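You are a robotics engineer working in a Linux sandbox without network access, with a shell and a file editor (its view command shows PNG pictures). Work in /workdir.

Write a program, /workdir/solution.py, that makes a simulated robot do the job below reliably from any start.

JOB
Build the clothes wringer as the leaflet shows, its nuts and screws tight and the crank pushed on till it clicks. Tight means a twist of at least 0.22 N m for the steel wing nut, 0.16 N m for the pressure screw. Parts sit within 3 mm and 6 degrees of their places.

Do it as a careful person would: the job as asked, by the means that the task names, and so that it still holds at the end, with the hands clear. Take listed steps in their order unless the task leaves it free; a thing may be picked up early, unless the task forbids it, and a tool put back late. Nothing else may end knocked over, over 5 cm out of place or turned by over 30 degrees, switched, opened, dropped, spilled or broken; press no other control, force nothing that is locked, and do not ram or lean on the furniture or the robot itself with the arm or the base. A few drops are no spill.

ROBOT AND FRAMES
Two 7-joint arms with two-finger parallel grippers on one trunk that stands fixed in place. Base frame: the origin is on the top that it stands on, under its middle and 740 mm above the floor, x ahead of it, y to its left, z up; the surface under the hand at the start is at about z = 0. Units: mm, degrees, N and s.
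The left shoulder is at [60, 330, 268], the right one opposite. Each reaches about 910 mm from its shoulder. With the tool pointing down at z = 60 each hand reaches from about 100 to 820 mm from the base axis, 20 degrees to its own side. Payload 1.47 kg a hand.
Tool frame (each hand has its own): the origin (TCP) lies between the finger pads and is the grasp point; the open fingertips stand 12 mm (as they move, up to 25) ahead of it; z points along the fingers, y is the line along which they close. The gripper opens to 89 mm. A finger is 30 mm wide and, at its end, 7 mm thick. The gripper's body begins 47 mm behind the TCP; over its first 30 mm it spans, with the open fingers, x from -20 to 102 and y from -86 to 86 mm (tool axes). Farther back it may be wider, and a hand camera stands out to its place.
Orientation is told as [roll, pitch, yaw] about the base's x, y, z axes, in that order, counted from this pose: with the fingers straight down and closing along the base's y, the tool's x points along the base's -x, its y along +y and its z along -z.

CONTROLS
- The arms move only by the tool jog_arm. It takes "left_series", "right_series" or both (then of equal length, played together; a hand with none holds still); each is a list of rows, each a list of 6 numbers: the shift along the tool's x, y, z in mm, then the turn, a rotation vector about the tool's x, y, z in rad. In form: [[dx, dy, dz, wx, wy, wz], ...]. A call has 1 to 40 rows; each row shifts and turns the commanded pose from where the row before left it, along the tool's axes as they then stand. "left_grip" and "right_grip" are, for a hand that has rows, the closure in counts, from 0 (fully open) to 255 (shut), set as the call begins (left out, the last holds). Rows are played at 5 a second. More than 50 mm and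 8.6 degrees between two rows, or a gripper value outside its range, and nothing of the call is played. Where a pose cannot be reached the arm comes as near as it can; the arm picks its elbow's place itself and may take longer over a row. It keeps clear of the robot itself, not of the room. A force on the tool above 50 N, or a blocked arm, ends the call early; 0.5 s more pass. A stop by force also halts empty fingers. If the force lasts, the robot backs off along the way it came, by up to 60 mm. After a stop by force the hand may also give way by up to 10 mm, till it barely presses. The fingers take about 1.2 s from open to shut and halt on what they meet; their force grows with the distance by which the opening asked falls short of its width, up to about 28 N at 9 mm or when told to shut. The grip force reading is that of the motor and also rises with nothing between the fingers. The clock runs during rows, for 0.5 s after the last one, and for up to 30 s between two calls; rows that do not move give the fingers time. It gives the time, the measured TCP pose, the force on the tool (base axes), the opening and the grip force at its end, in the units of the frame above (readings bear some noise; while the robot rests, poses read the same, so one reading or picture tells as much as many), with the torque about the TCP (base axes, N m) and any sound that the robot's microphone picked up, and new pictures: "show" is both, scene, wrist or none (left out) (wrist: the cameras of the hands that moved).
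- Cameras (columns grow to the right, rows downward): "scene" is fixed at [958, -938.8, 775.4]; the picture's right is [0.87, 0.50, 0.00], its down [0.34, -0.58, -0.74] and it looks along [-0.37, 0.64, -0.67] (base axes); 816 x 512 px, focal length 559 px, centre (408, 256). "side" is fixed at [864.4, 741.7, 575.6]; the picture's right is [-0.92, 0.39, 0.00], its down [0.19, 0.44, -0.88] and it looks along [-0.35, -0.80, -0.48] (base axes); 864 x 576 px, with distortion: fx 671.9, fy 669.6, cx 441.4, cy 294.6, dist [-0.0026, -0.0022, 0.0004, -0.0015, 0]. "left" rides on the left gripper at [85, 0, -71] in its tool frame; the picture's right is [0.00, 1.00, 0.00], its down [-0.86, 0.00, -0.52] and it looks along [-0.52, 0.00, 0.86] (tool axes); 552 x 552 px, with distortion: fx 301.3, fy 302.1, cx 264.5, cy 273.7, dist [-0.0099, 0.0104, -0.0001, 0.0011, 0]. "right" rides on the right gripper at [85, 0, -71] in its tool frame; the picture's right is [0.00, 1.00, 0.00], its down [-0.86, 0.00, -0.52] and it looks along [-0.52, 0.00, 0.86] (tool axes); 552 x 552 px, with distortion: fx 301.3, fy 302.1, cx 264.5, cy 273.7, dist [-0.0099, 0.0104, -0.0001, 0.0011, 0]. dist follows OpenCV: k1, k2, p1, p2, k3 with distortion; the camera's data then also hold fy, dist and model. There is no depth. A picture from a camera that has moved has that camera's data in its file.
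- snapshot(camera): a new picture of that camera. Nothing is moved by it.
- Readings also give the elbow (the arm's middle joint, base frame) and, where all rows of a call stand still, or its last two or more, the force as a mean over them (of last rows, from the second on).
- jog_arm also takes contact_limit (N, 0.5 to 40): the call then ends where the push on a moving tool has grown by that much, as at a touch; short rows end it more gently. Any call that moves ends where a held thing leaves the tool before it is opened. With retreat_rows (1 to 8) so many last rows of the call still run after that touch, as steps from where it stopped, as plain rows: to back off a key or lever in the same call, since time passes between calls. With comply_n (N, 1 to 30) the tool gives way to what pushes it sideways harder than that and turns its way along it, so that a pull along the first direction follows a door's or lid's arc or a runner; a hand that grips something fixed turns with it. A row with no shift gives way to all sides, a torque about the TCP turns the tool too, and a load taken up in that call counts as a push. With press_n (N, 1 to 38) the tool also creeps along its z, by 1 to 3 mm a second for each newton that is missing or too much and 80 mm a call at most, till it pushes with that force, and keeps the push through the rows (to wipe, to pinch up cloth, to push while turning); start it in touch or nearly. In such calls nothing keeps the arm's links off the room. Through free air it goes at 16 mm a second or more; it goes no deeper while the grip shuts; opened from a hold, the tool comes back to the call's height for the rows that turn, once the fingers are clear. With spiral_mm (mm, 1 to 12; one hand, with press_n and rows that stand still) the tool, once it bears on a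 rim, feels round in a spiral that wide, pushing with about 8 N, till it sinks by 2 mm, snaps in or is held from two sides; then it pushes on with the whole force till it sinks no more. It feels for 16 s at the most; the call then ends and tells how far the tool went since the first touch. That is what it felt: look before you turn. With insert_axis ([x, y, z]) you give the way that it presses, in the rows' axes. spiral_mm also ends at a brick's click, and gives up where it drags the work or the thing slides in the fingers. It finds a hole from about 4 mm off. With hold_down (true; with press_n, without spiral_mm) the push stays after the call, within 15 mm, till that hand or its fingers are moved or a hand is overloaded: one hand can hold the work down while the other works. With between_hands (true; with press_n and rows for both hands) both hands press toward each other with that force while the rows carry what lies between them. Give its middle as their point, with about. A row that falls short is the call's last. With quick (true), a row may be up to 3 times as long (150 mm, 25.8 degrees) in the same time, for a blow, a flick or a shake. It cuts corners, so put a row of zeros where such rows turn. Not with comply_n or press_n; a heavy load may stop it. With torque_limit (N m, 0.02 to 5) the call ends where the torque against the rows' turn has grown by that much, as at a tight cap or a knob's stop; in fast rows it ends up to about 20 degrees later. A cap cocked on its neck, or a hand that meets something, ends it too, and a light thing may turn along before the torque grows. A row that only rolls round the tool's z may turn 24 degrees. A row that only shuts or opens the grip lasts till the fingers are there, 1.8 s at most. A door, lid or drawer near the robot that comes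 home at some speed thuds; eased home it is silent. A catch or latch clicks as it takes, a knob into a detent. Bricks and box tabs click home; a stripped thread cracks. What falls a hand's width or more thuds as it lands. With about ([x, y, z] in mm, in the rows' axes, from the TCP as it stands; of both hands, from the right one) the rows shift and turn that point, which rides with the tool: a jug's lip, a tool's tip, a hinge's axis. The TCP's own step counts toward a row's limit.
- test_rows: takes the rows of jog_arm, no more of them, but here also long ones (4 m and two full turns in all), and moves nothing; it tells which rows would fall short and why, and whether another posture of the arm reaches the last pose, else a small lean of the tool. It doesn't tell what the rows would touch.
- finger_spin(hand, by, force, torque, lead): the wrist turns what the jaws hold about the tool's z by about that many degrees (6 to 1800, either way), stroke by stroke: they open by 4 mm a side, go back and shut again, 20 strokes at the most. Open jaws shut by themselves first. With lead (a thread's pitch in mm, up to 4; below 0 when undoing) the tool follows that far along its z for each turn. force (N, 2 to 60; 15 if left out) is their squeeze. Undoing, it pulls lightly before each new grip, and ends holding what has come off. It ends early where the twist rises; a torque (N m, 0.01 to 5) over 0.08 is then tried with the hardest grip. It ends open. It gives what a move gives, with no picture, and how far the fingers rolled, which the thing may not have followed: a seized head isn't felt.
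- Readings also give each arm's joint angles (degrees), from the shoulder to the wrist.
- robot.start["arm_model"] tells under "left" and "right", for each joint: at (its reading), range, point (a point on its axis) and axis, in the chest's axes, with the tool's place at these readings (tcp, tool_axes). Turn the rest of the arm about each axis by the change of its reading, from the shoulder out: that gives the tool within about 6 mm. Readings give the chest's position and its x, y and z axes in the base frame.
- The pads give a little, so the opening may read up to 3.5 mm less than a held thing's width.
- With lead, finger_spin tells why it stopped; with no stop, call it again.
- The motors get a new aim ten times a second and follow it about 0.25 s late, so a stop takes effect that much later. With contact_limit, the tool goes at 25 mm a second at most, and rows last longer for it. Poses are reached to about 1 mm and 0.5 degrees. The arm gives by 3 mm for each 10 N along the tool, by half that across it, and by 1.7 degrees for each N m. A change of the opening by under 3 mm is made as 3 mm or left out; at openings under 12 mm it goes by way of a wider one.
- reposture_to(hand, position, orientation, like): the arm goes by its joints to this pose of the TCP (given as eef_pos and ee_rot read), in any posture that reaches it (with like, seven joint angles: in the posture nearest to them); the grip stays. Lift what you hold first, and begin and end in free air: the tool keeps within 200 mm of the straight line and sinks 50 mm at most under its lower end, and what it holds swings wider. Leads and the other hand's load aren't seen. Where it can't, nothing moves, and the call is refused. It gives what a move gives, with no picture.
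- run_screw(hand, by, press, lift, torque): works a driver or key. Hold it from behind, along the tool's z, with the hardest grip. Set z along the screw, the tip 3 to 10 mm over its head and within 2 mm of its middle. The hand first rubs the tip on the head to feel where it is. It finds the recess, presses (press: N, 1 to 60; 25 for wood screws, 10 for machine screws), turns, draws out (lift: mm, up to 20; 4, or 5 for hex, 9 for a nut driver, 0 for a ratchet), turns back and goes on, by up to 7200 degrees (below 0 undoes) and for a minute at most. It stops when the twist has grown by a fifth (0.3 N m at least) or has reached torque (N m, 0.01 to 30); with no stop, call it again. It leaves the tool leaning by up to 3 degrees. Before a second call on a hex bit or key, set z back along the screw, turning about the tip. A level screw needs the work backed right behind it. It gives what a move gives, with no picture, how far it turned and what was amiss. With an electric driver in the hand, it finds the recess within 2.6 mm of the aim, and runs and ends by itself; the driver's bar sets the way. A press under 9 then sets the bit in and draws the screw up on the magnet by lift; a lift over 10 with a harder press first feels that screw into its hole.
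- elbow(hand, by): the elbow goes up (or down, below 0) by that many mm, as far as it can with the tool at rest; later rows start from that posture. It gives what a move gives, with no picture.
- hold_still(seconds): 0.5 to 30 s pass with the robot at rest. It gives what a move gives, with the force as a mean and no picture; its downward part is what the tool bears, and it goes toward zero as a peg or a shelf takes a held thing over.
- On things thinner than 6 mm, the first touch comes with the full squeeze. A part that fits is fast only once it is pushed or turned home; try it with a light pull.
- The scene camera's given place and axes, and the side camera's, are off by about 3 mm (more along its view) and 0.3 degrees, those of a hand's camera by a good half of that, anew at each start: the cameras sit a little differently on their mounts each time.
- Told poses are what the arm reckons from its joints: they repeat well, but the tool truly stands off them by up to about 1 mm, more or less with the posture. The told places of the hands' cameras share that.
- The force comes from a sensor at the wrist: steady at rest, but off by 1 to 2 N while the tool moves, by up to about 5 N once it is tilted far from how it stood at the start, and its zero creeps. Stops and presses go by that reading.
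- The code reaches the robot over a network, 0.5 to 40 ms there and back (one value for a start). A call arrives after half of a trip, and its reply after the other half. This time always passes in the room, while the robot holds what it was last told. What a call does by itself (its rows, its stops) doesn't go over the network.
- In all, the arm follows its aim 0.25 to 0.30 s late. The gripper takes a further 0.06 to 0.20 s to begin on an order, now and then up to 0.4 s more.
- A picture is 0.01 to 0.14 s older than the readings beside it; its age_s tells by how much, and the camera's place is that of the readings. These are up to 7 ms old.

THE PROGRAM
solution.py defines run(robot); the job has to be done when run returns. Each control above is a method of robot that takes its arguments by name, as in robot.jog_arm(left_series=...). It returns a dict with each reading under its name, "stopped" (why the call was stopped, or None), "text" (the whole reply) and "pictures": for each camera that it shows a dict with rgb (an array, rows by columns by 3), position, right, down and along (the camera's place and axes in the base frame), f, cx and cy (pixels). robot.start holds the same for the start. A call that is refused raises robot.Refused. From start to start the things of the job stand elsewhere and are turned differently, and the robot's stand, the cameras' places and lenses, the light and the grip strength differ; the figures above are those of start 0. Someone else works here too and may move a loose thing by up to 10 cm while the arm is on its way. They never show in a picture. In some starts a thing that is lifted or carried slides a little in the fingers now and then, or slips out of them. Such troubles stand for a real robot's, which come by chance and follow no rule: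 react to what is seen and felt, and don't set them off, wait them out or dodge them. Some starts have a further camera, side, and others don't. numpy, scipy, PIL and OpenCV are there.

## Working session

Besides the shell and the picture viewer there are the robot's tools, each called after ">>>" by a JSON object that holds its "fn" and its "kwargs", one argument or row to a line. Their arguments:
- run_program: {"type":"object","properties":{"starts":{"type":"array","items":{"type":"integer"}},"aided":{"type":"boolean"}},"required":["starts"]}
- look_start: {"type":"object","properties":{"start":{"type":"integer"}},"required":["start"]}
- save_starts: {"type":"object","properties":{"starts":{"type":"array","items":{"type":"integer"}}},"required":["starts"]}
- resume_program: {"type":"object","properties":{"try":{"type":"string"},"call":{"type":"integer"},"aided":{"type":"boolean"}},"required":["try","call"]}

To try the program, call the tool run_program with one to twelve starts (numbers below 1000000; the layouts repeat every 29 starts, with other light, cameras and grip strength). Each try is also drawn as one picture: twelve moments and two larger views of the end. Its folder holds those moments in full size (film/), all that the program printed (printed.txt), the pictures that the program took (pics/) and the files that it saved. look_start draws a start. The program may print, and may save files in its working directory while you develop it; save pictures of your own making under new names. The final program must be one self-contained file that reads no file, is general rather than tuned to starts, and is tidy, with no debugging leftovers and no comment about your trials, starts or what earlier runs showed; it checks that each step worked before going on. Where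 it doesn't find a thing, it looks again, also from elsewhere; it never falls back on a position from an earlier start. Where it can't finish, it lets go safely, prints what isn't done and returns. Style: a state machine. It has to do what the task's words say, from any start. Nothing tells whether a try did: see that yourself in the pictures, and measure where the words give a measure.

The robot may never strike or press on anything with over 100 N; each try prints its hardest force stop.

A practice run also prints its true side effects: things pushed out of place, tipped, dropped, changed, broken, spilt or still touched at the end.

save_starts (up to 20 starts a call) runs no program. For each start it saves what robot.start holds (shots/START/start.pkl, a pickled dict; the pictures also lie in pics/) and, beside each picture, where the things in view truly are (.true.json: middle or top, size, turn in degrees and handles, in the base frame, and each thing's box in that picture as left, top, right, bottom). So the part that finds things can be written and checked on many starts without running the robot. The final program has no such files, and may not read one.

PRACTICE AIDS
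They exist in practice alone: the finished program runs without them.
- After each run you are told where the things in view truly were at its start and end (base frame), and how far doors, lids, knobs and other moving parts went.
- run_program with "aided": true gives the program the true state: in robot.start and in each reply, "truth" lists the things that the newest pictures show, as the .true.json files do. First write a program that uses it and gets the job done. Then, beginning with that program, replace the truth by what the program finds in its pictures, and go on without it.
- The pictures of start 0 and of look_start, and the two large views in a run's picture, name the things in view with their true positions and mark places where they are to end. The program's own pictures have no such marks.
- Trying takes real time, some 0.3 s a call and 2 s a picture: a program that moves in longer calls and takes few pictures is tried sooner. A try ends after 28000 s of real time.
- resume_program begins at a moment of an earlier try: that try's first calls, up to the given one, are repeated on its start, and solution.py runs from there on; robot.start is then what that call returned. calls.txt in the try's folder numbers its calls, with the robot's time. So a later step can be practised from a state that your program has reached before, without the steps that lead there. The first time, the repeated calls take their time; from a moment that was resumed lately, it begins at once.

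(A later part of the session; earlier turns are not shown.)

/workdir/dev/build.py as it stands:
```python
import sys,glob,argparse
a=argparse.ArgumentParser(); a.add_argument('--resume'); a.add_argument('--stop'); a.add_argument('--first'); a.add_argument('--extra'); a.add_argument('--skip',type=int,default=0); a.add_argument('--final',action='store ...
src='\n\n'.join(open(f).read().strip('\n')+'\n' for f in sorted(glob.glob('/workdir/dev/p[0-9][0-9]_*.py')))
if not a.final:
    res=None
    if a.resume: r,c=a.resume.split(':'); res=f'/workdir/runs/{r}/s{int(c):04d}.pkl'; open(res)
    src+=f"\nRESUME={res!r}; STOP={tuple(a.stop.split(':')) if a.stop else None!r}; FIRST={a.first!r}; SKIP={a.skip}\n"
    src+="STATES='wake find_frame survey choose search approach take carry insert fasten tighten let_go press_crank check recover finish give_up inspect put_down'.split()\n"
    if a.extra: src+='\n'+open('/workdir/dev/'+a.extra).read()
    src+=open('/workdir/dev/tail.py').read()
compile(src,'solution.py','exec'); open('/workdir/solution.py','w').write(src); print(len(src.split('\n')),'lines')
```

```bash
cd /workdir/runs; cut -c1-170 011_start0/log.txt | grep -v "fit v5\|CONTACT\|choose\|let_go\|take:" | sed 's/  */ /g' | head -125
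```

```text
[0 t=0 r=0] wake: drip pan 
[4 t=10 r=29] find_frame: drip pan 
[5 t=10 r=31] survey: drip pan 
[25 t=62 r=198] approach: drip pan ('right', array([-22. , 0. , 25.58]), 1.0, 64.0, 0.0, True, 0)
 fit v27 pan d [ 1.08 -2.11 0.29 -0.06 0.38 -0.89] like 0.62
 fit v29 pan d [ 1.65 -2.34 0.54 0.03 0.41 -0.74] like 0.56
 TRUTH pan in frame [212.4 -86.8 12.4] yaw -178.0 tilt 0 minus mine [-1.2 -0.5 1.5] frame err [ 0.3 -0.5] 93.6
[32 t=77 r=247] carry: drip pan (50.0, array([-0.5 , 0.1 , -1. , -0.01, -0.06, 0. ]))
 fit v34 pan d [-0.84 0.07 -1.05 0.03 -0.95 -0.24] like 0.56
 fit v34 pan d [-7.63 -0.12 -2.17 0.86 -2.35 0.14] like 0.62
 fit v36 pan d [-0.33 0.01 -0.26 0.04 0.18 0.1 ] like 0.59
 fit v36 pan d [-6.86 -0.15 -1.85 0.83 -0.79 0.44] like 0.66
[36 t=84 r=276] insert: drip pan 
 down stop 7.5 [ 1.23 0.26 -0.13] [-0.56 -0.24 -0.49] [ 0.03 0.06 -0.04]
 down stop -2.9 [-0.08 -0.32 -0.13] [-0.15 -0.26 1.11] [ 0.03 0.07 -0.01]
[42 t=102 r=349] check: drip pan 
 fit v43 pan d [-0.06 1.25 -2.73 2.59 0.72 -0.73] like 0.54
 TRUTH pan in frame [-0.5 -0.2 20.9] yaw -86.0 tilt 0 minus mine [ 0.2 -0.5 -1.1] frame err [ 0.3 -0.5] 93.6
[43 t=102 r=353] approach: right bearing ('right', array([ 0. , -15. , 25.45]), 0.0, 47.0, 51.0, True, 0)
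 fit v45 bearing d [ 0.13 1.61 -1.88 -0.07 -0.54 -0.1 ] like 0.47
 fit v47 bearing d [ 0.06 1.91 -2.27 0.09 -0.02 0.01] like 0.44
 TRUTH bearing in frame [-348.4 -81.4 14. ] yaw 90.0 tilt 0 minus mine [ 1.2 -0.1 2.7] frame err [ 0.3 -0.5] 93.6
[50 t=116 r=403] carry: right bearing (33.2, array([-0.4 , 0.3 , -1.2 , -0.05, -0.09, 0. ]))
[54 t=121 r=427] insert: right bearing 
 down stop 124.8 [0.2 0.95 0.21] [-0.15 0.71 1.23] [-0.03 -0.01 0. ]
 down stop 125.9 [0.35 0.09 0.2 ] [-0.33 1.12 1.33] [ 0.01 -0.03 -0.01]
 down stop 126.5 [-1.08 -0.42 0.2 ] [-0.66 0.64 1.13] [ 0.01 -0.1 -0.01]
 down stop 127.3 [ 0.9 -0.89 0.21] [-0.27 0.42 0.23] [-0.06 -0.05 0. ]
 down stop 126.2 [ 0.94 -0.15 0.2 ] [-0.32 1.22 1.13] [ 0.01 -0.04 -0.01]
 down stop 127.5 [ 0.5 -0.87 0.21] [-0.18 0.41 -0.17] [-0.07 -0.02 -0.01]
 down stop 127.1 [ 0.19 -1. 0.2 ] [-0.35 0.82 1.13] [-0.01 0. -0.01]
 down stop 125.1 [-1.61 0.81 0.2 ] [0.06 0.9 1.43] [ 0.02 0.01 -0.01]
 down stop 124.5 [-1.08 1.38 0.2 ] [0.05 0.8 1.23] [-0.02 0.03 -0.01]
 down stop 125.6 [1.02 0.3 0.21] [-1.18 0.27 1.23] [-0.01 -0.01 -0.01]
 down stop 127.0 [-0.92 -1.14 0.2 ] [-0.21 1.41 0.83] [-0.07 -0.03 -0.01]
 down stop 126.9 [ 2.39 -0.54 0.41] [-0.58 0.34 0.13] [-0.06 -0.09 0. ]
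 down stop 126.6 [ 2.18 -0.62 0.21] [-1.57 0.49 1.44] [-0.07 -0.05 -0.01]
 down free 51.0 [-0.67 1.9 0.21] [-0.09 0.21 0.33] [-0.02 0. 0. ]
[81 t=166 r=604] check: right bearing 
 fit v82 bearing d [-0.85 1.19 -0.56 -2.65 -0.03 -0.04] like 0.52
 TRUTH bearing in frame [-118.5 0.5 65.1] yaw 93.0 tilt 0 minus mine [-0.4 -0.6 3.1] frame err [-0.4 -0.5] 93.5
[82 t=166 r=606] approach: left bearing ('right', array([ 0. , 15. , 25.45]), 0.0, 47.0, 51.0, True, 0)
 fit v84 bearing d [ 0.17 -0.91 -1.84 -0.46 -0.13 0.41] like 0.47
 fit v86 bearing d [-0.09 -0.71 -1.8 0.32 0.44 0.86] like 0.44
 TRUTH bearing in frame [-352.6 -156.7 13.7] yaw 90.0 tilt 0 minus mine [0.9 0.1 2.3] frame err [-0.4 -0.5] 93.5
[89 t=178 r=645] carry: left bearing (33.2, array([-0.6 , -0.3 , -1.4 , 0.05, -0.06, 0. ]))
 fit v91 bearing d [-0.63 0.22 -1.05 0.29 -0.04 -0.04] like 0.35
 fit v91 bearing d [-0.64 0.37 -1.22 0.48 -0.23 -0.12] like 0.35
 fit v91 frame d [-0.34 0.55 -0.09 0.01 0.06 0.12] like 0.50
 fit v93 bearing d [-0.06 0.17 -0.17 0.2 -0.05 -0.05] like 0.34
 fit v93 bearing d [-0.05 0.21 -0.21 0.31 -0.26 -0.11] like 0.34
 fit v93 frame d [-0.17 -0.22 -0.17 -0.06 0.03 -0. ] like 0.47
[93 t=184 r=674] insert: left bearing 
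 down stop 125.1 [-0.18 -0.5 -0.11] [-0.37 0.22 1.57] [0.01 0.05 0. ]
 down stop 125.1 [-0.11 0.69 -0.11] [-0.82 -0.55 0.97] [0.01 0.02 0.01]
 down stop 125.7 [ 0.46 -0.75 -0.11] [-1.02 -0.44 1.47] [ 0.03 0.01 -0. ]
 down stop 124.1 [-1.52 0.48 -0.11] [0.04 0.4 1.07] [ 0.06 0.02 -0. ]
 down stop 125.8 [ 0.62 0.24 -0.11] [-0.71 -0.26 1.37] [-0.02 0.04 0.01]
 down stop 125.6 [-1.31 -0.93 -0.11] [-0.11 1.21 1.07] [0.04 0.02 0.01]
 down free 51.4 [-0.89 1.17 -0.11] [ 0.01 -0. 0.37] [ 0.06 0.05 -0. ]
[109 t=214 r=798] check: left bearing 
 fit v110 bearing d [ 0.39 0.15 1.59 -1.82 -3.1 -0.2 ] like -1.00
 TRUTH bearing in frame [117.3 -0.3 64.8] yaw 94.0 tilt 0 minus mine [ 0.4 -0.7 2.8] frame err [-0.1 -0. ] 93.6
[110 t=214 r=799] approach: plain roller ('right', array([-22. , 0. , 14.85]), 0.0, 46.0, 0.0, True, 0)
 fit v112 plain roller d [ 2.8 -1.51 2.16 -0. -0.04 -0.28] like 0.78
 fit v114 plain roller d [ 2.44 -1.7 2.11 -0. -0.29 -0.24] like 0.70
 TRUTH plain roller in frame [-206.5 -50.2 23.2] yaw 90.0 tilt 90 minus mine [-1.9 -0.5 1.6] frame err [-0.1 -0. ] 93.6
[117 t=225 r=837] carry: plain roller (39.6, array([-1. , 0.1 , -5.1 , -0.02, -0.07, 0. ]))
 fit v119 plain roller d [-0. -0.36 0.25 -0. -0.27 -0.27] like 0.77
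 fit v119 plain roller d [-0. -0.36 0.24 -0. -0.29 -0.27] like 0.77
 fit v121 plain roller d [-0. -0.02 -0.04 0. -0.16 0.04] like 0.82
 fit v121 plain roller d [-0. -0.03 -0.05 -0. -0.17 0.04] like 0.82
[121 t=232 r=863] insert: plain roller 
 down stop 25.4 [-1.03 0.29 -0.4 ] [ 1.05 -0.29 1.64] [0.03 0.12 0.01]
 down stop 24.7 [-0.69 -0.02 0.63] [0.96 0.02 0.64] [-0.01 0.05 0.02]
 down stop 25.2 [-0.95 -1.44 0.43] [0.61 0.84 0.34] [ 0. 0.03 -0.05]
 down stop 24.5 [-0.94 -0.41 0.63] [ 1.54 -0.42 1.64] [0.01 0.14 0.03]
 down stop 4.5 [-0.55 0.74 -0.19] [ 1.05 -3.39 -2.47] [ 0.02 -0.04 0.09]
 down stop 4.2 [-0.45 0.71 -0.19] [ 1.19 -4.3 -1.57] [-0.04 -0.09 0.27]
 down stop 3.4 [-0.44 0.55 -0.18] [ 1.73 -3.73 -1.07] [-0.02 -0.08 0.02]
 down stop 3.5 [-0.51 0.5 -0.18] [ 2.16 -3.36 0.33] [-0.01 0.07 -0.03]
 down stop 2.2 [-0.44 0.68 -0.19] [ 2.13 -3.76 0.03] [0.02 0.05 0.33]
[135 t=262 r=999] check: plain roller 
 fit v136 plain roller d [ 0.86 0.12 1.84 -0. 0.2 -0.02] like 0.69
 TRUTH plain roller in frame [-1.9 0.1 69. ] yaw -176.0 tilt 90 minus mine [ 0.1 -1.9 2.7] frame err [-0.1 -0. ] 93.6
[136 t=262 r=1001] approach: crank roller ('right', array([22. , 0. , 14.85]), 0.0, 54.0, 0.0, True, 0)
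 fit v138 crank roller d [-0.09 -0.63 0.51 -0. -0.21 -0.03] like 0.81
 fit v140 crank roller d [-0.19 -0.71 1.11 -0. -0.18 -0.01] like 0.81
 TRUTH crank roller in frame [-278.4 -45.8 23.3] yaw 90.0 tilt 90 minus mine [14.1 -0.5 1.3] frame err [-0.1 -0. ] 93.6
[143 t=274 r=1036] carry: crank roller (39.6, array([-0.2 , 0.2 , -6.6 , -0.03, -0.15, 0. ]))
 fit v145 crank roller d [ 0.9 -0.22 0.08 -0. 0.07 -0.2 ] like 0.49
 fit v145 crank roller d [ 0.87 -0.18 -0.13 -0. 0.43 -0.12] like 0.50
 fit v145 frame d [-0.17 -0.52 0.37 -0.06 0.04 0.05] like 0.56
 fit v147 crank roller d [ 0. 0.01 -0. 0. 0.13 0.04] like 0.59
 fit v147 crank roller d [-0.05 -0.07 -0.35 -0. 0.59 -0.13] like 0.58
[147 t=280 r=1056] insert: crank roller 
 down stop 1.1 [-0. 0.25 -0.15] [-0.4 0.46 1.2 ] [-0.07 0.06 0. ]
[151 t=294 r=1094] check: crank roller 
 fit v152 crank roller d [ 0.24 -0.16 0.33 -0. 0.03 -0.11] like 0.62
 TRUTH crank roller in frame [ 13.2 -0.5 108.6] yaw -176.0 tilt 90 minus mine [-0.3 13.2 2.3] frame err [-0.6 0.1] 93.6
[152 t=294 r=1095] approach: right saddle ('right', array([ 0. , -15. , 16.45]), 0.0, 47.0, 3.0, True, 0)
 fit v154 saddle d [-0.4 -0.03 -0.88 0.46 1.4 -0.24] like 0.75
 fit v156 saddle d [-0.6 -0.02 -0.96 0.9 1.72 -0.62] like 0.71
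 TRUTH saddle in frame [-342.1 -23.9 16.8] yaw -130.0 tilt 0 minus mine [ 0.8 -1. 1.2] frame err [-0.6 0.1] 93.6
[159 t=307 r=1126] carry: right saddle (32.8, array([-0.6 , 0.2 , -0.6 , -0.03, -0.09, -0.01]))
 fit v161 saddle d [-0.26 0.01 -0.55 0.72 0.12 -0.06] like 0.35
 fit v161 saddle d [-0.24 0.88 -1.36 3.02 0.46 -0.06] like 0.37
 fit v161 frame d [ 0.31 -0.02 0.32 -0.03 -0.04 0.02] like 0.52
 fit v163 saddle d [-0.01 0.21 -0.34 0.95 0.14 -0.03] like 0.37
 fit v163 saddle d [ 0.01 0.51 -0.62 2.34 0.38 -0.02] like 0.37
 fit v163 frame d [-0.07 0.01 0.17 -0.03 -0.02 -0.02] like 0.51
[163 t=312 r=1144] insert: right saddle 
 down stop 59.5 [-0.5 -0.25 -0.03] [0.01 0.31 0.44] [ 0.03 -0. -0. ]
 down free 3.3 [-0.59 1.37 -0.03] [0.32 0.39 0.44] [ 0.04 0.01 -0. ]
[168 t=323 r=1178] check: right saddle 
 fit v169 saddle d [ 3.1 -0.99 -1.63 -0.34 -0.12 -0.47] like 0.10
 TRUTH saddle in frame [-118. 0.5 134.3] yaw -86.0 tilt 2 minus mine [-0.5 -0.1 1.8] frame err [-0.6 -0.1] 93.6
[169 t=323 r=1180] approach: left saddle ('right', array([ 0. , -15. , 16.45]), 0.0, 47.0, 3.0, True, 0)
 fit v171 saddle d [-0.46 -0.59 -1.47 -0.19 1.44 0.64] like 0.64
 fit v173 saddle d [-0.3 -0.4 -1.05 -0.26 0.92 0.87] like 0.63
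 TRUTH saddle in frame [-333.6 96.8 17.1] yaw 114.0 tilt 0 minus mine [ 0.1 -1.4 1.1] frame err [-0.6 -0.1] 93.6
[176 t=336 r=1246] carry: left saddle (33.2, array([-0.5 , 0.2 , -0.2 , -0.04, -0.07, 0. ]))
 fit v178 saddle d [ 0.44 -0.09 0.21 0.14 -0.06 -0.2 ] like 0.59
 fit v178 saddle d [ 0.4 -0.6 -0.61 -1.2 0.3 -0.2 ] like 0.65
 fit v178 frame d [-0.09 0.49 -0.13 0.05 0.06 -0.04] like 0.45
```

```bash
cd /workdir/dev; wc -l p*.py x1.py tail.py build.py; ls /workdir/runs | tail -30
```

```text
   73 p10_geom.py
  136 p20_shape.py
  138 p30_parts.py
  254 p40_vision.py
  198 p50_arm.py
  370 p60_plan.py
  292 p70_job.py
   92 x1.py
  127 tail.py
   11 build.py
 1691 total
004_start0
005_start0
006_start0
007_start0
008_start0
009_start1
009_start10
009_start14
009_start15
009_start16
009_start22
009_start23
009_start26
009_start5
009_start6
009_start7
009_start8
010_start0
011_start0
011_start1
011_start10
011_start14
011_start15
011_start16
011_start22
011_start23
011_start5
011_start6
011_start7
011_start8
```

```bash
cd /workdir/dev; cat p10_geom.py p20_shape.py p30_parts.py
```

```text
import functools
import itertools
from dataclasses import dataclass

import cv2
import numpy as np
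from scipy import fft
from scipy.spatial.transform import Rotation

X, Y, Z = np.eye(3)
DOWN = np.diag([-1.0, 1.0, -1.0])


# ---------------------------------------------------------------- poses

def rot(axis, degrees):
    return Rotation.from_rotvec(np.radians(degrees) * np.asarray(axis, float)).as_matrix()


def pose(position=(0, 0, 0), rotation=None):
    result = np.eye(4)
    result[:3, 3] = position
    if rotation is not None:
        result[:3, :3] = rotation
    return result


def flat(x, y, z, yaw):
    return pose((x, y, z), rot(Z, yaw))


def inverse(t):
    return pose(-t[:3, :3].T @ t[:3, 3], t[:3, :3].T)


def apply(t, points):
    return np.asarray(points, float) @ t[:3, :3].T + t[:3, 3]


def shifted(t, offset):
    return pose(t[:3, 3] + offset, t[:3, :3])


def twist(step):
    """The pose for a small shift (mm) and turn (rad)."""
    return pose(step[:3], Rotation.from_rotvec(step[3:]).as_matrix())


def untwist(t):
    return np.r_[t[:3, 3], Rotation.from_matrix(t[:3, :3]).as_rotvec()]


def yaw_of(t):
    return float(np.degrees(np.arctan2(t[1, 0], t[0, 0])))


def tilt_of(t):
    return float(np.degrees(np.arccos(np.clip(t[2, 2], -1, 1))))


def wrap(degrees, period=360.0):
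    return (degrees + period / 2) % period - period / 2


def gap(a, b):
    """Distance (mm) and angle (degrees) between two poses."""
    step = untwist(inverse(a) @ b)
    return float(np.linalg.norm(step[:3])), float(np.degrees(np.linalg.norm(step[3:])))


def unit(v):
    v = np.asarray(v, float)
    return v / np.maximum(np.linalg.norm(v, axis=-1, keepdims=True), 1e-9)
# ---------------------------------------------------------------- solid models

class Prism:
    """A convex outline, drawn in the two axes that follow `axis`, pulled out along it."""

    def __init__(self, outline, axis, low, high, paint=None):
        outline = np.asarray(outline, float)
        side = np.roll(outline, -1, 0) - outline
        if np.sum(outline[:, 0] * side[:, 1] - outline[:, 1] * side[:, 0]) < 0:
            outline = outline[::-1]
            side = np.roll(outline, -1, 0) - outline
        self.along, self.across = np.eye(3)[axis], np.eye(3)[[(axis + 1) % 3, (axis + 2) % 3]]
        self.low, self.high, self.paint = min(low, high), max(low, high), paint
        self.ring = outline @ self.across
        self.walls = unit(np.c_[side[:, 1], -side[:, 0]]) @ self.across
        self.normals = np.vstack([self.walls, -self.along, self.along])
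        self.offsets = np.r_[np.sum(self.walls * self.ring, 1), -self.low, self.high]
        self.corners = np.vstack([self.ring + self.along * self.low, self.ring + self.along * self.high])

    def edges(self, spacing):
        """Rows of a point, the piece of edge that it stands for and the normals of the faces that meet there."""
        count = len(self.ring)
        for i in range(count):
            j = (i + 1) % count
            yield self.line(i, i + count, self.walls[i - 1], self.walls[i], spacing)
            yield self.line(i, j, self.walls[i], -self.along, spacing)
            yield self.line(i + count, j + count, self.walls[i], self.along, spacing)

    def line(self, i, j, first, second, spacing):
        a, b = self.corners[i], self.corners[j]
        length = np.linalg.norm(b - a)
        count = max(1, int(round(length / min(spacing, max(length / 5, 1.5)))))
        points = a + np.outer((np.arange(count) + 0.5) / count, b - a)
        return np.hstack([points, np.tile(np.r_[(b - a) / count, first, second], (count, 1))])

    def outline(self, eye, spacing):
        return np.zeros((0, 12))

    def inner(self):
        """Points well inside, more of them in a larger solid."""
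        middle, size = self.corners.mean(0), np.sort(np.ptp(self.corners, axis=0))
        count = int(np.clip(size[1] * size[2] / 120, 2, 40))
        mix = np.random.default_rng(0).dirichlet(np.full(len(self.corners), 1.5 / len(self.corners)), count)
        return middle + 0.7 * (mix @ self.corners - middle)


class Cylinder(Prism):
    def __init__(self, centre, radius, axis, low, high, paint=None, rims=(True, True)):
        angles = np.arange(16) * np.pi / 8
        super().__init__(np.asarray(centre) + radius * np.c_[np.cos(angles), np.sin(angles)], axis, low, high, paint)
        self.centre, self.radius, self.rims = np.asarray(centre, float) @ self.across, radius, rims

    def edges(self, spacing):
        for height, sign, shown in zip((self.low, self.high), (-1, 1), self.rims):
            if shown:
                yield circle(self.centre + self.along * height, self.radius, self.along * sign, self.across)

    def outline(self, eye, spacing):
        """The two lines along which the round wall turns away from the eye."""
        toward = eye - self.centre - self.along * (eye @ self.along)
        sine = min(self.radius / max(np.linalg.norm(toward), 1e-6), 0.999)
        toward = unit(toward)
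        length = self.high - self.low
        count = max(2, int(round(length / min(spacing, max(length / 5, 1.5)))))
        heights = self.low + (np.arange(count) + 0.5) / count * length
        rows = []
        for sign in (-1, 1):
            out = toward * sine + sign * np.cross(self.along, toward) * np.sqrt(1 - sine ** 2)
            points = self.centre + out * self.radius + np.outer(heights, self.along)
            rows.append(np.hstack([points, np.tile(np.r_[self.along * length / count, out, toward], (count, 1))]))
        return np.vstack(rows)


def circle(centre, radius, normal, across, hole=False):
    count = int(np.clip(radius * 3, 12, 24))
    angles = (np.arange(count) + 0.5) * 2 * np.pi / count
    out = np.c_[np.cos(angles), np.sin(angles)] @ across
    face = np.tile(normal, (count, 1))
    pieces = np.cross(face, out) * 2 * np.pi * radius / count
    return np.hstack([centre + radius * out, pieces, face if hole else out, face])


def box(xs, ys, zs, paint=None):
    return Prism([(xs[0], ys[0]), (xs[1], ys[0]), (xs[1], ys[1]), (xs[0], ys[1])], 2, zs[0], zs[1], paint)


def hole(x, y, z, radius, facing=1):
    return circle(np.array([x, y, z], float), radius, Z * facing, np.eye(3)[:2], hole=True)


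class Shape:
    """A union of convex solids, with points along its true edges."""

    def __init__(self, solids, marks=(), spacing=8.0):
        self.solids, self.spacing = solids, spacing
        self.normals = np.vstack([s.normals for s in self.solids])
        self.offsets = np.concatenate([s.offsets for s in self.solids])
        self.starts = np.cumsum([0] + [len(s.offsets) for s in self.solids[:-1]])
        self.corners = np.vstack([s.corners for s in self.solids])
        self.low, self.high = self.corners.min(0), self.corners.max(0)
        rows = np.vstack([edge for s in solids for edge in s.edges(spacing)])
        self.skin = np.vstack([self.corners, rows[:, :3]] + [s.outline(eye, spacing)[:, :3] for s in solids
                                                            for eye in 1e4 * np.eye(3)])
        filled = sum(self.contains(rows[:, :3] + 0.4 * (a * rows[:, 6:9] + b * rows[:, 9:]), 0.0).astype(int)
                     for a, b in ((1, 1), (1, -1), (-1, 1)))
        concave = filled == 2
        rows[concave, 6:] = np.tile(rows[concave, 6:9], 2)
        self.rows = np.vstack([rows[filled % 2 == 0], *marks])
        painted = [(s.paint, point) for s in solids if s.paint for point in s.inner()]
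        self.paints = np.array([paint for paint, _ in painted])
        self.inner = np.array([point for _, point in painted]).reshape(-1, 3)

    def depth(self, points):
        """How far each point lies outside the shape, by the nearest face plane; negative inside."""
        return np.maximum.reduceat(points @ self.normals.T - self.offsets, self.starts, axis=1).min(1)

    def contains(self, points, margin):
        return self.depth(points) < margin

    def blocks(self, eye, points, margin=-0.25):
        """Whether the shape, grown by the margin, stands between the eye and each point."""
        rate = (points - eye) @ self.normals.T
        room = self.offsets + margin - self.normals @ eye
        cross = room / np.where(np.abs(rate) < 1e-9, 1e-9, rate)
        enter = np.maximum.reduceat(np.where(rate <= -1e-9, cross, 0.0), self.starts, axis=1)
        leave = np.minimum.reduceat(np.where(rate > -1e-9, cross, 1.0), self.starts, axis=1)
        return (enter < np.minimum(leave, 1.0)).any(1)

    def seen(self, eye):
        """Points and tangents of the edges that face an eye given in the shape's own axes."""
        rows = np.vstack([self.rows] + [s.outline(eye, self.spacing) for s in self.solids])
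        sight = unit(eye - rows[:, :3])
        facing = np.maximum(np.sum(sight * rows[:, 6:9], 1), np.sum(sight * rows[:, 9:], 1))
        rows = rows[facing > 0.08]
        rows = rows[~self.blocks(eye, rows[:, :3])]
        return rows[:, :3], rows[:, 3:6]
# ---------------------------------------------------------------- the kit

POST = 118.0
SIDES = (1, -1)
TRAY_FLOOR = 4.0


def frame_shape():
    solids = [box((-140, 140), (-74.4, 74.4), (0, 11.5), 'green')]
    for end in SIDES:
        thick = (end * POST - 11.8, end * POST + 11.8)
        solids += [box((-90, 90), (end * 27, end * 30), (11.5, 18), 'green'),
                   box(thick, (-13, 13), (11.5, 52), 'green'),
                   Cylinder((end * POST, -end * 19.9), 2.7, 2, 180, 208)]
        for side in SIDES:
            wing = [(side * 26.8, 68), (side * 68, 68), (side * 68, 62), (side * 26.8, 21)]
            solids += [box(thick, (side * 13, side * 26.8), (11.5, 180), 'green'),
                       Prism(wing, 0, end * POST - 5.8, end * POST + 5.8, 'green'),
                       Cylinder((end * POST, side * 53.5), 2.5, 2, 68, 78)]
    return Shape(solids)


def pan_shape():
    walls = [box((-104, 104), (side * 23.6, side * 25), (-10, 10), 'grey') for side in SIDES]
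    walls += [box((side * 102.6, side * 104), (-23.6, 23.6), (-10, 10), 'grey') for side in SIDES]
    return Shape(walls + [box((-102.6, 102.6), (-23.6, 23.6), (-10, -8.6), 'grey')])


def bearing_shape():
    solids = [box((-12.8, 12.8), (-6, 6), (-10, -0.7), 'brass')]
    for side in SIDES:
        solids.append(box((-12.8, 12.8), (side * 6, side * 12.2), (-10, 10), 'brass'))
        for end in SIDES:
            solids.append(box((end * 12.8, end * 16.5), (side * 6, side * 19), (-6.5, 10), 'brass'))
        solids.append(box((side * 12.8, side * 16.5), (-6, 6), (-6.5, -0.7), 'brass'))
    return Shape(solids, spacing=3)


def saddle_shape():
    flanges = [box((end * 12.8, end * 16.5), (-19, 19), (-10, 0.3), 'brown') for end in SIDES]
    return Shape([box((-12.8, 12.8), (-12.4, 12.4), (-14, 0.3), 'brown'), Cylinder((0, 0), 4, 2, 0.3, 13, 'brown')]
                 + flanges, spacing=3)


def roller_shape(cranked):
    solids = [Cylinder((0, 0), 20, 0, -100, 100, 'white')]
    for end in SIDES:
        if cranked:
            solids += [Cylinder((0, 0), 14, 0, end * 100, end * 104.5, 'brass'),
                       Cylinder((0, 0), 12.2, 0, end * 107, end * 129, 'brass')]
        solids.append(Cylinder((0, 0), 5, 0, end * 100, 163 if cranked and end > 0 else end * 136))
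    return Shape(solids)


def plank_shape(half_width, half_height, holes):
    marks = [hole(x, y, side * half_height, radius, side) for x, y, radius in holes for side in SIDES]
    return Shape([box((-130, 130), (-half_width, half_width), (-half_height, half_height), 'wood')], marks)


def bar_shape():
    tongues = [box((end * 105, end * 130), (-12.4, 12.4), (-6, 6), 'green') for end in SIDES]
    return Shape([box((-105, 105), (-16, 16), (-6, 6), 'green')] + tongues)


def nut_shape():
    wings = [Prism([(3, side * 8), (12, side * 18), (19, side * 18), (19, side * 13), (8, side * 5)], 1, -1.75, 1.75)
             for side in SIDES]
    return Shape([Cylinder((0, 0), 8, 2, 0, 8)] + wings, [hole(0, 0, 8, 3)], spacing=2)


def screw_shape():
    return Shape([box((-18, 18), (-3.7, 3.7), (32, 50), 'red'), Cylinder((0, 0), 8, 2, 24.5, 32, 'red'),
                  Cylinder((0, 0), 4, 2, 0, 24.5)], spacing=3)


def crank_shape():
    return Shape([Cylinder((0, 0), 10.6, 0, -18.6, 6.3, 'green'), box((-5, 5), (10, 75.3), (-5, 5), 'green'),
                  Cylinder((70.3, 0), 11, 0, 5.5, 66, 'orange')], spacing=4)


def tray_shape(x, y, ribs=()):
    walls = [box((-x, x), (side * (y - 4.5), side * y), (0, 15.5)) for side in SIDES]
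    walls += [box((side * (x - 4.5), side * x), (-y, y), (0, 15.5)) for side in SIDES]
    return Shape(walls + [box((-x, x), (-y, y), (0, TRAY_FLOOR)), *ribs])


FRAME = frame_shape()
LARGE_TRAY = tray_shape(165, 140, [box((end * 80, end * 88), (87, 129), (0, 14)) for end in SIDES])
SMALL_TRAY = tray_shape(62, 144.5)
SHAPES = {
    'frame': FRAME,
    'pan': pan_shape(),
    'bearing': bearing_shape(),
    'plain roller': roller_shape(False),
    'crank roller': roller_shape(True),
    'saddle': saddle_shape(),
    'spring': Shape([Cylinder((0, 0), 8.8, 2, 0, 23.5)], [hole(0, 0, 23.5, 6.4), hole(0, 0, 0, 6.4, -1)], spacing=3),
    'bar': bar_shape(),
    'beam': plank_shape(27, 8, [(end * POST, -end * 20, 3.5) for end in SIDES] + [(end * 58, 0, 4.2) for end in SIDES]),
    'nut': nut_shape(),
    'screw': screw_shape(),
    'board': plank_shape(22, 6, [(end * POST, 0, 3.6) for end in SIDES]),
    'crank': crank_shape(),
}


# ---------------------------------------------------------------- the hand

CAMERA = pose((85, 0, -71), np.array([[0, 1, 0], [-0.8557, 0, -0.5175], [-0.5175, 0, 0.8557]]).T)


def fingertip(opening):
    """How far the fingertips stand ahead of the tool's origin."""
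    return float(np.sqrt(55 ** 2 - (opening / 2 - 9) ** 2) - 30.04)


def closure(opening):
    return int(round(np.interp(opening, (0, 3.2, 7.6, 16, 26, 36.8, 46.8, 58, 68, 78.8, 88.8),
                               (255, 245, 230, 210, 180, 150, 120, 90, 60, 30, 0))))


@functools.lru_cache(maxsize=None)
def hand_shape(opening, whole=True):
    """The gripper at an opening in whole mm; if not whole, only as much as its own camera sees."""
    tip, pad = fingertip(opening), opening / 2
    knuckle = np.interp(opening, (0, 33, 44, 89), (53, 67, 70.5, 87))
    solids = [box((-28, 28), (-48, 48), (-85, -45))]
    for side in SIDES:
        link = [(side * pad, tip - 40), (side * (pad + 22), tip - 40), (side * (pad + 30), tip - 55), (0, -50)]
        solids += [box((-15.5, 15.5), (side * pad, side * (pad + 7)), (tip - 11, tip)),
                   box((-15.5, 15.5), (side * pad, side * (pad + 14)), (tip - 40, tip - 11)),
                   Prism(link[:3] + [(side * min(pad + 4, 20), -47)], 0, -15, 15),
                   box((-8, 8), (side * 30, side * knuckle), (tip - 78, tip - 58))]
    if whole:
        solids += [box((-37, 37), (-48, 48), (-120, -85)), Cylinder((0, 0), 46, 2, -285, -120),
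                   box((-57, -31), (-16, 16), (-118, -80)), box((75, 112), (-13, 13), (-96, -62)),
                   box((28, 75), (-13, 13), (-110, -80))]
    return Shape(solids)
```

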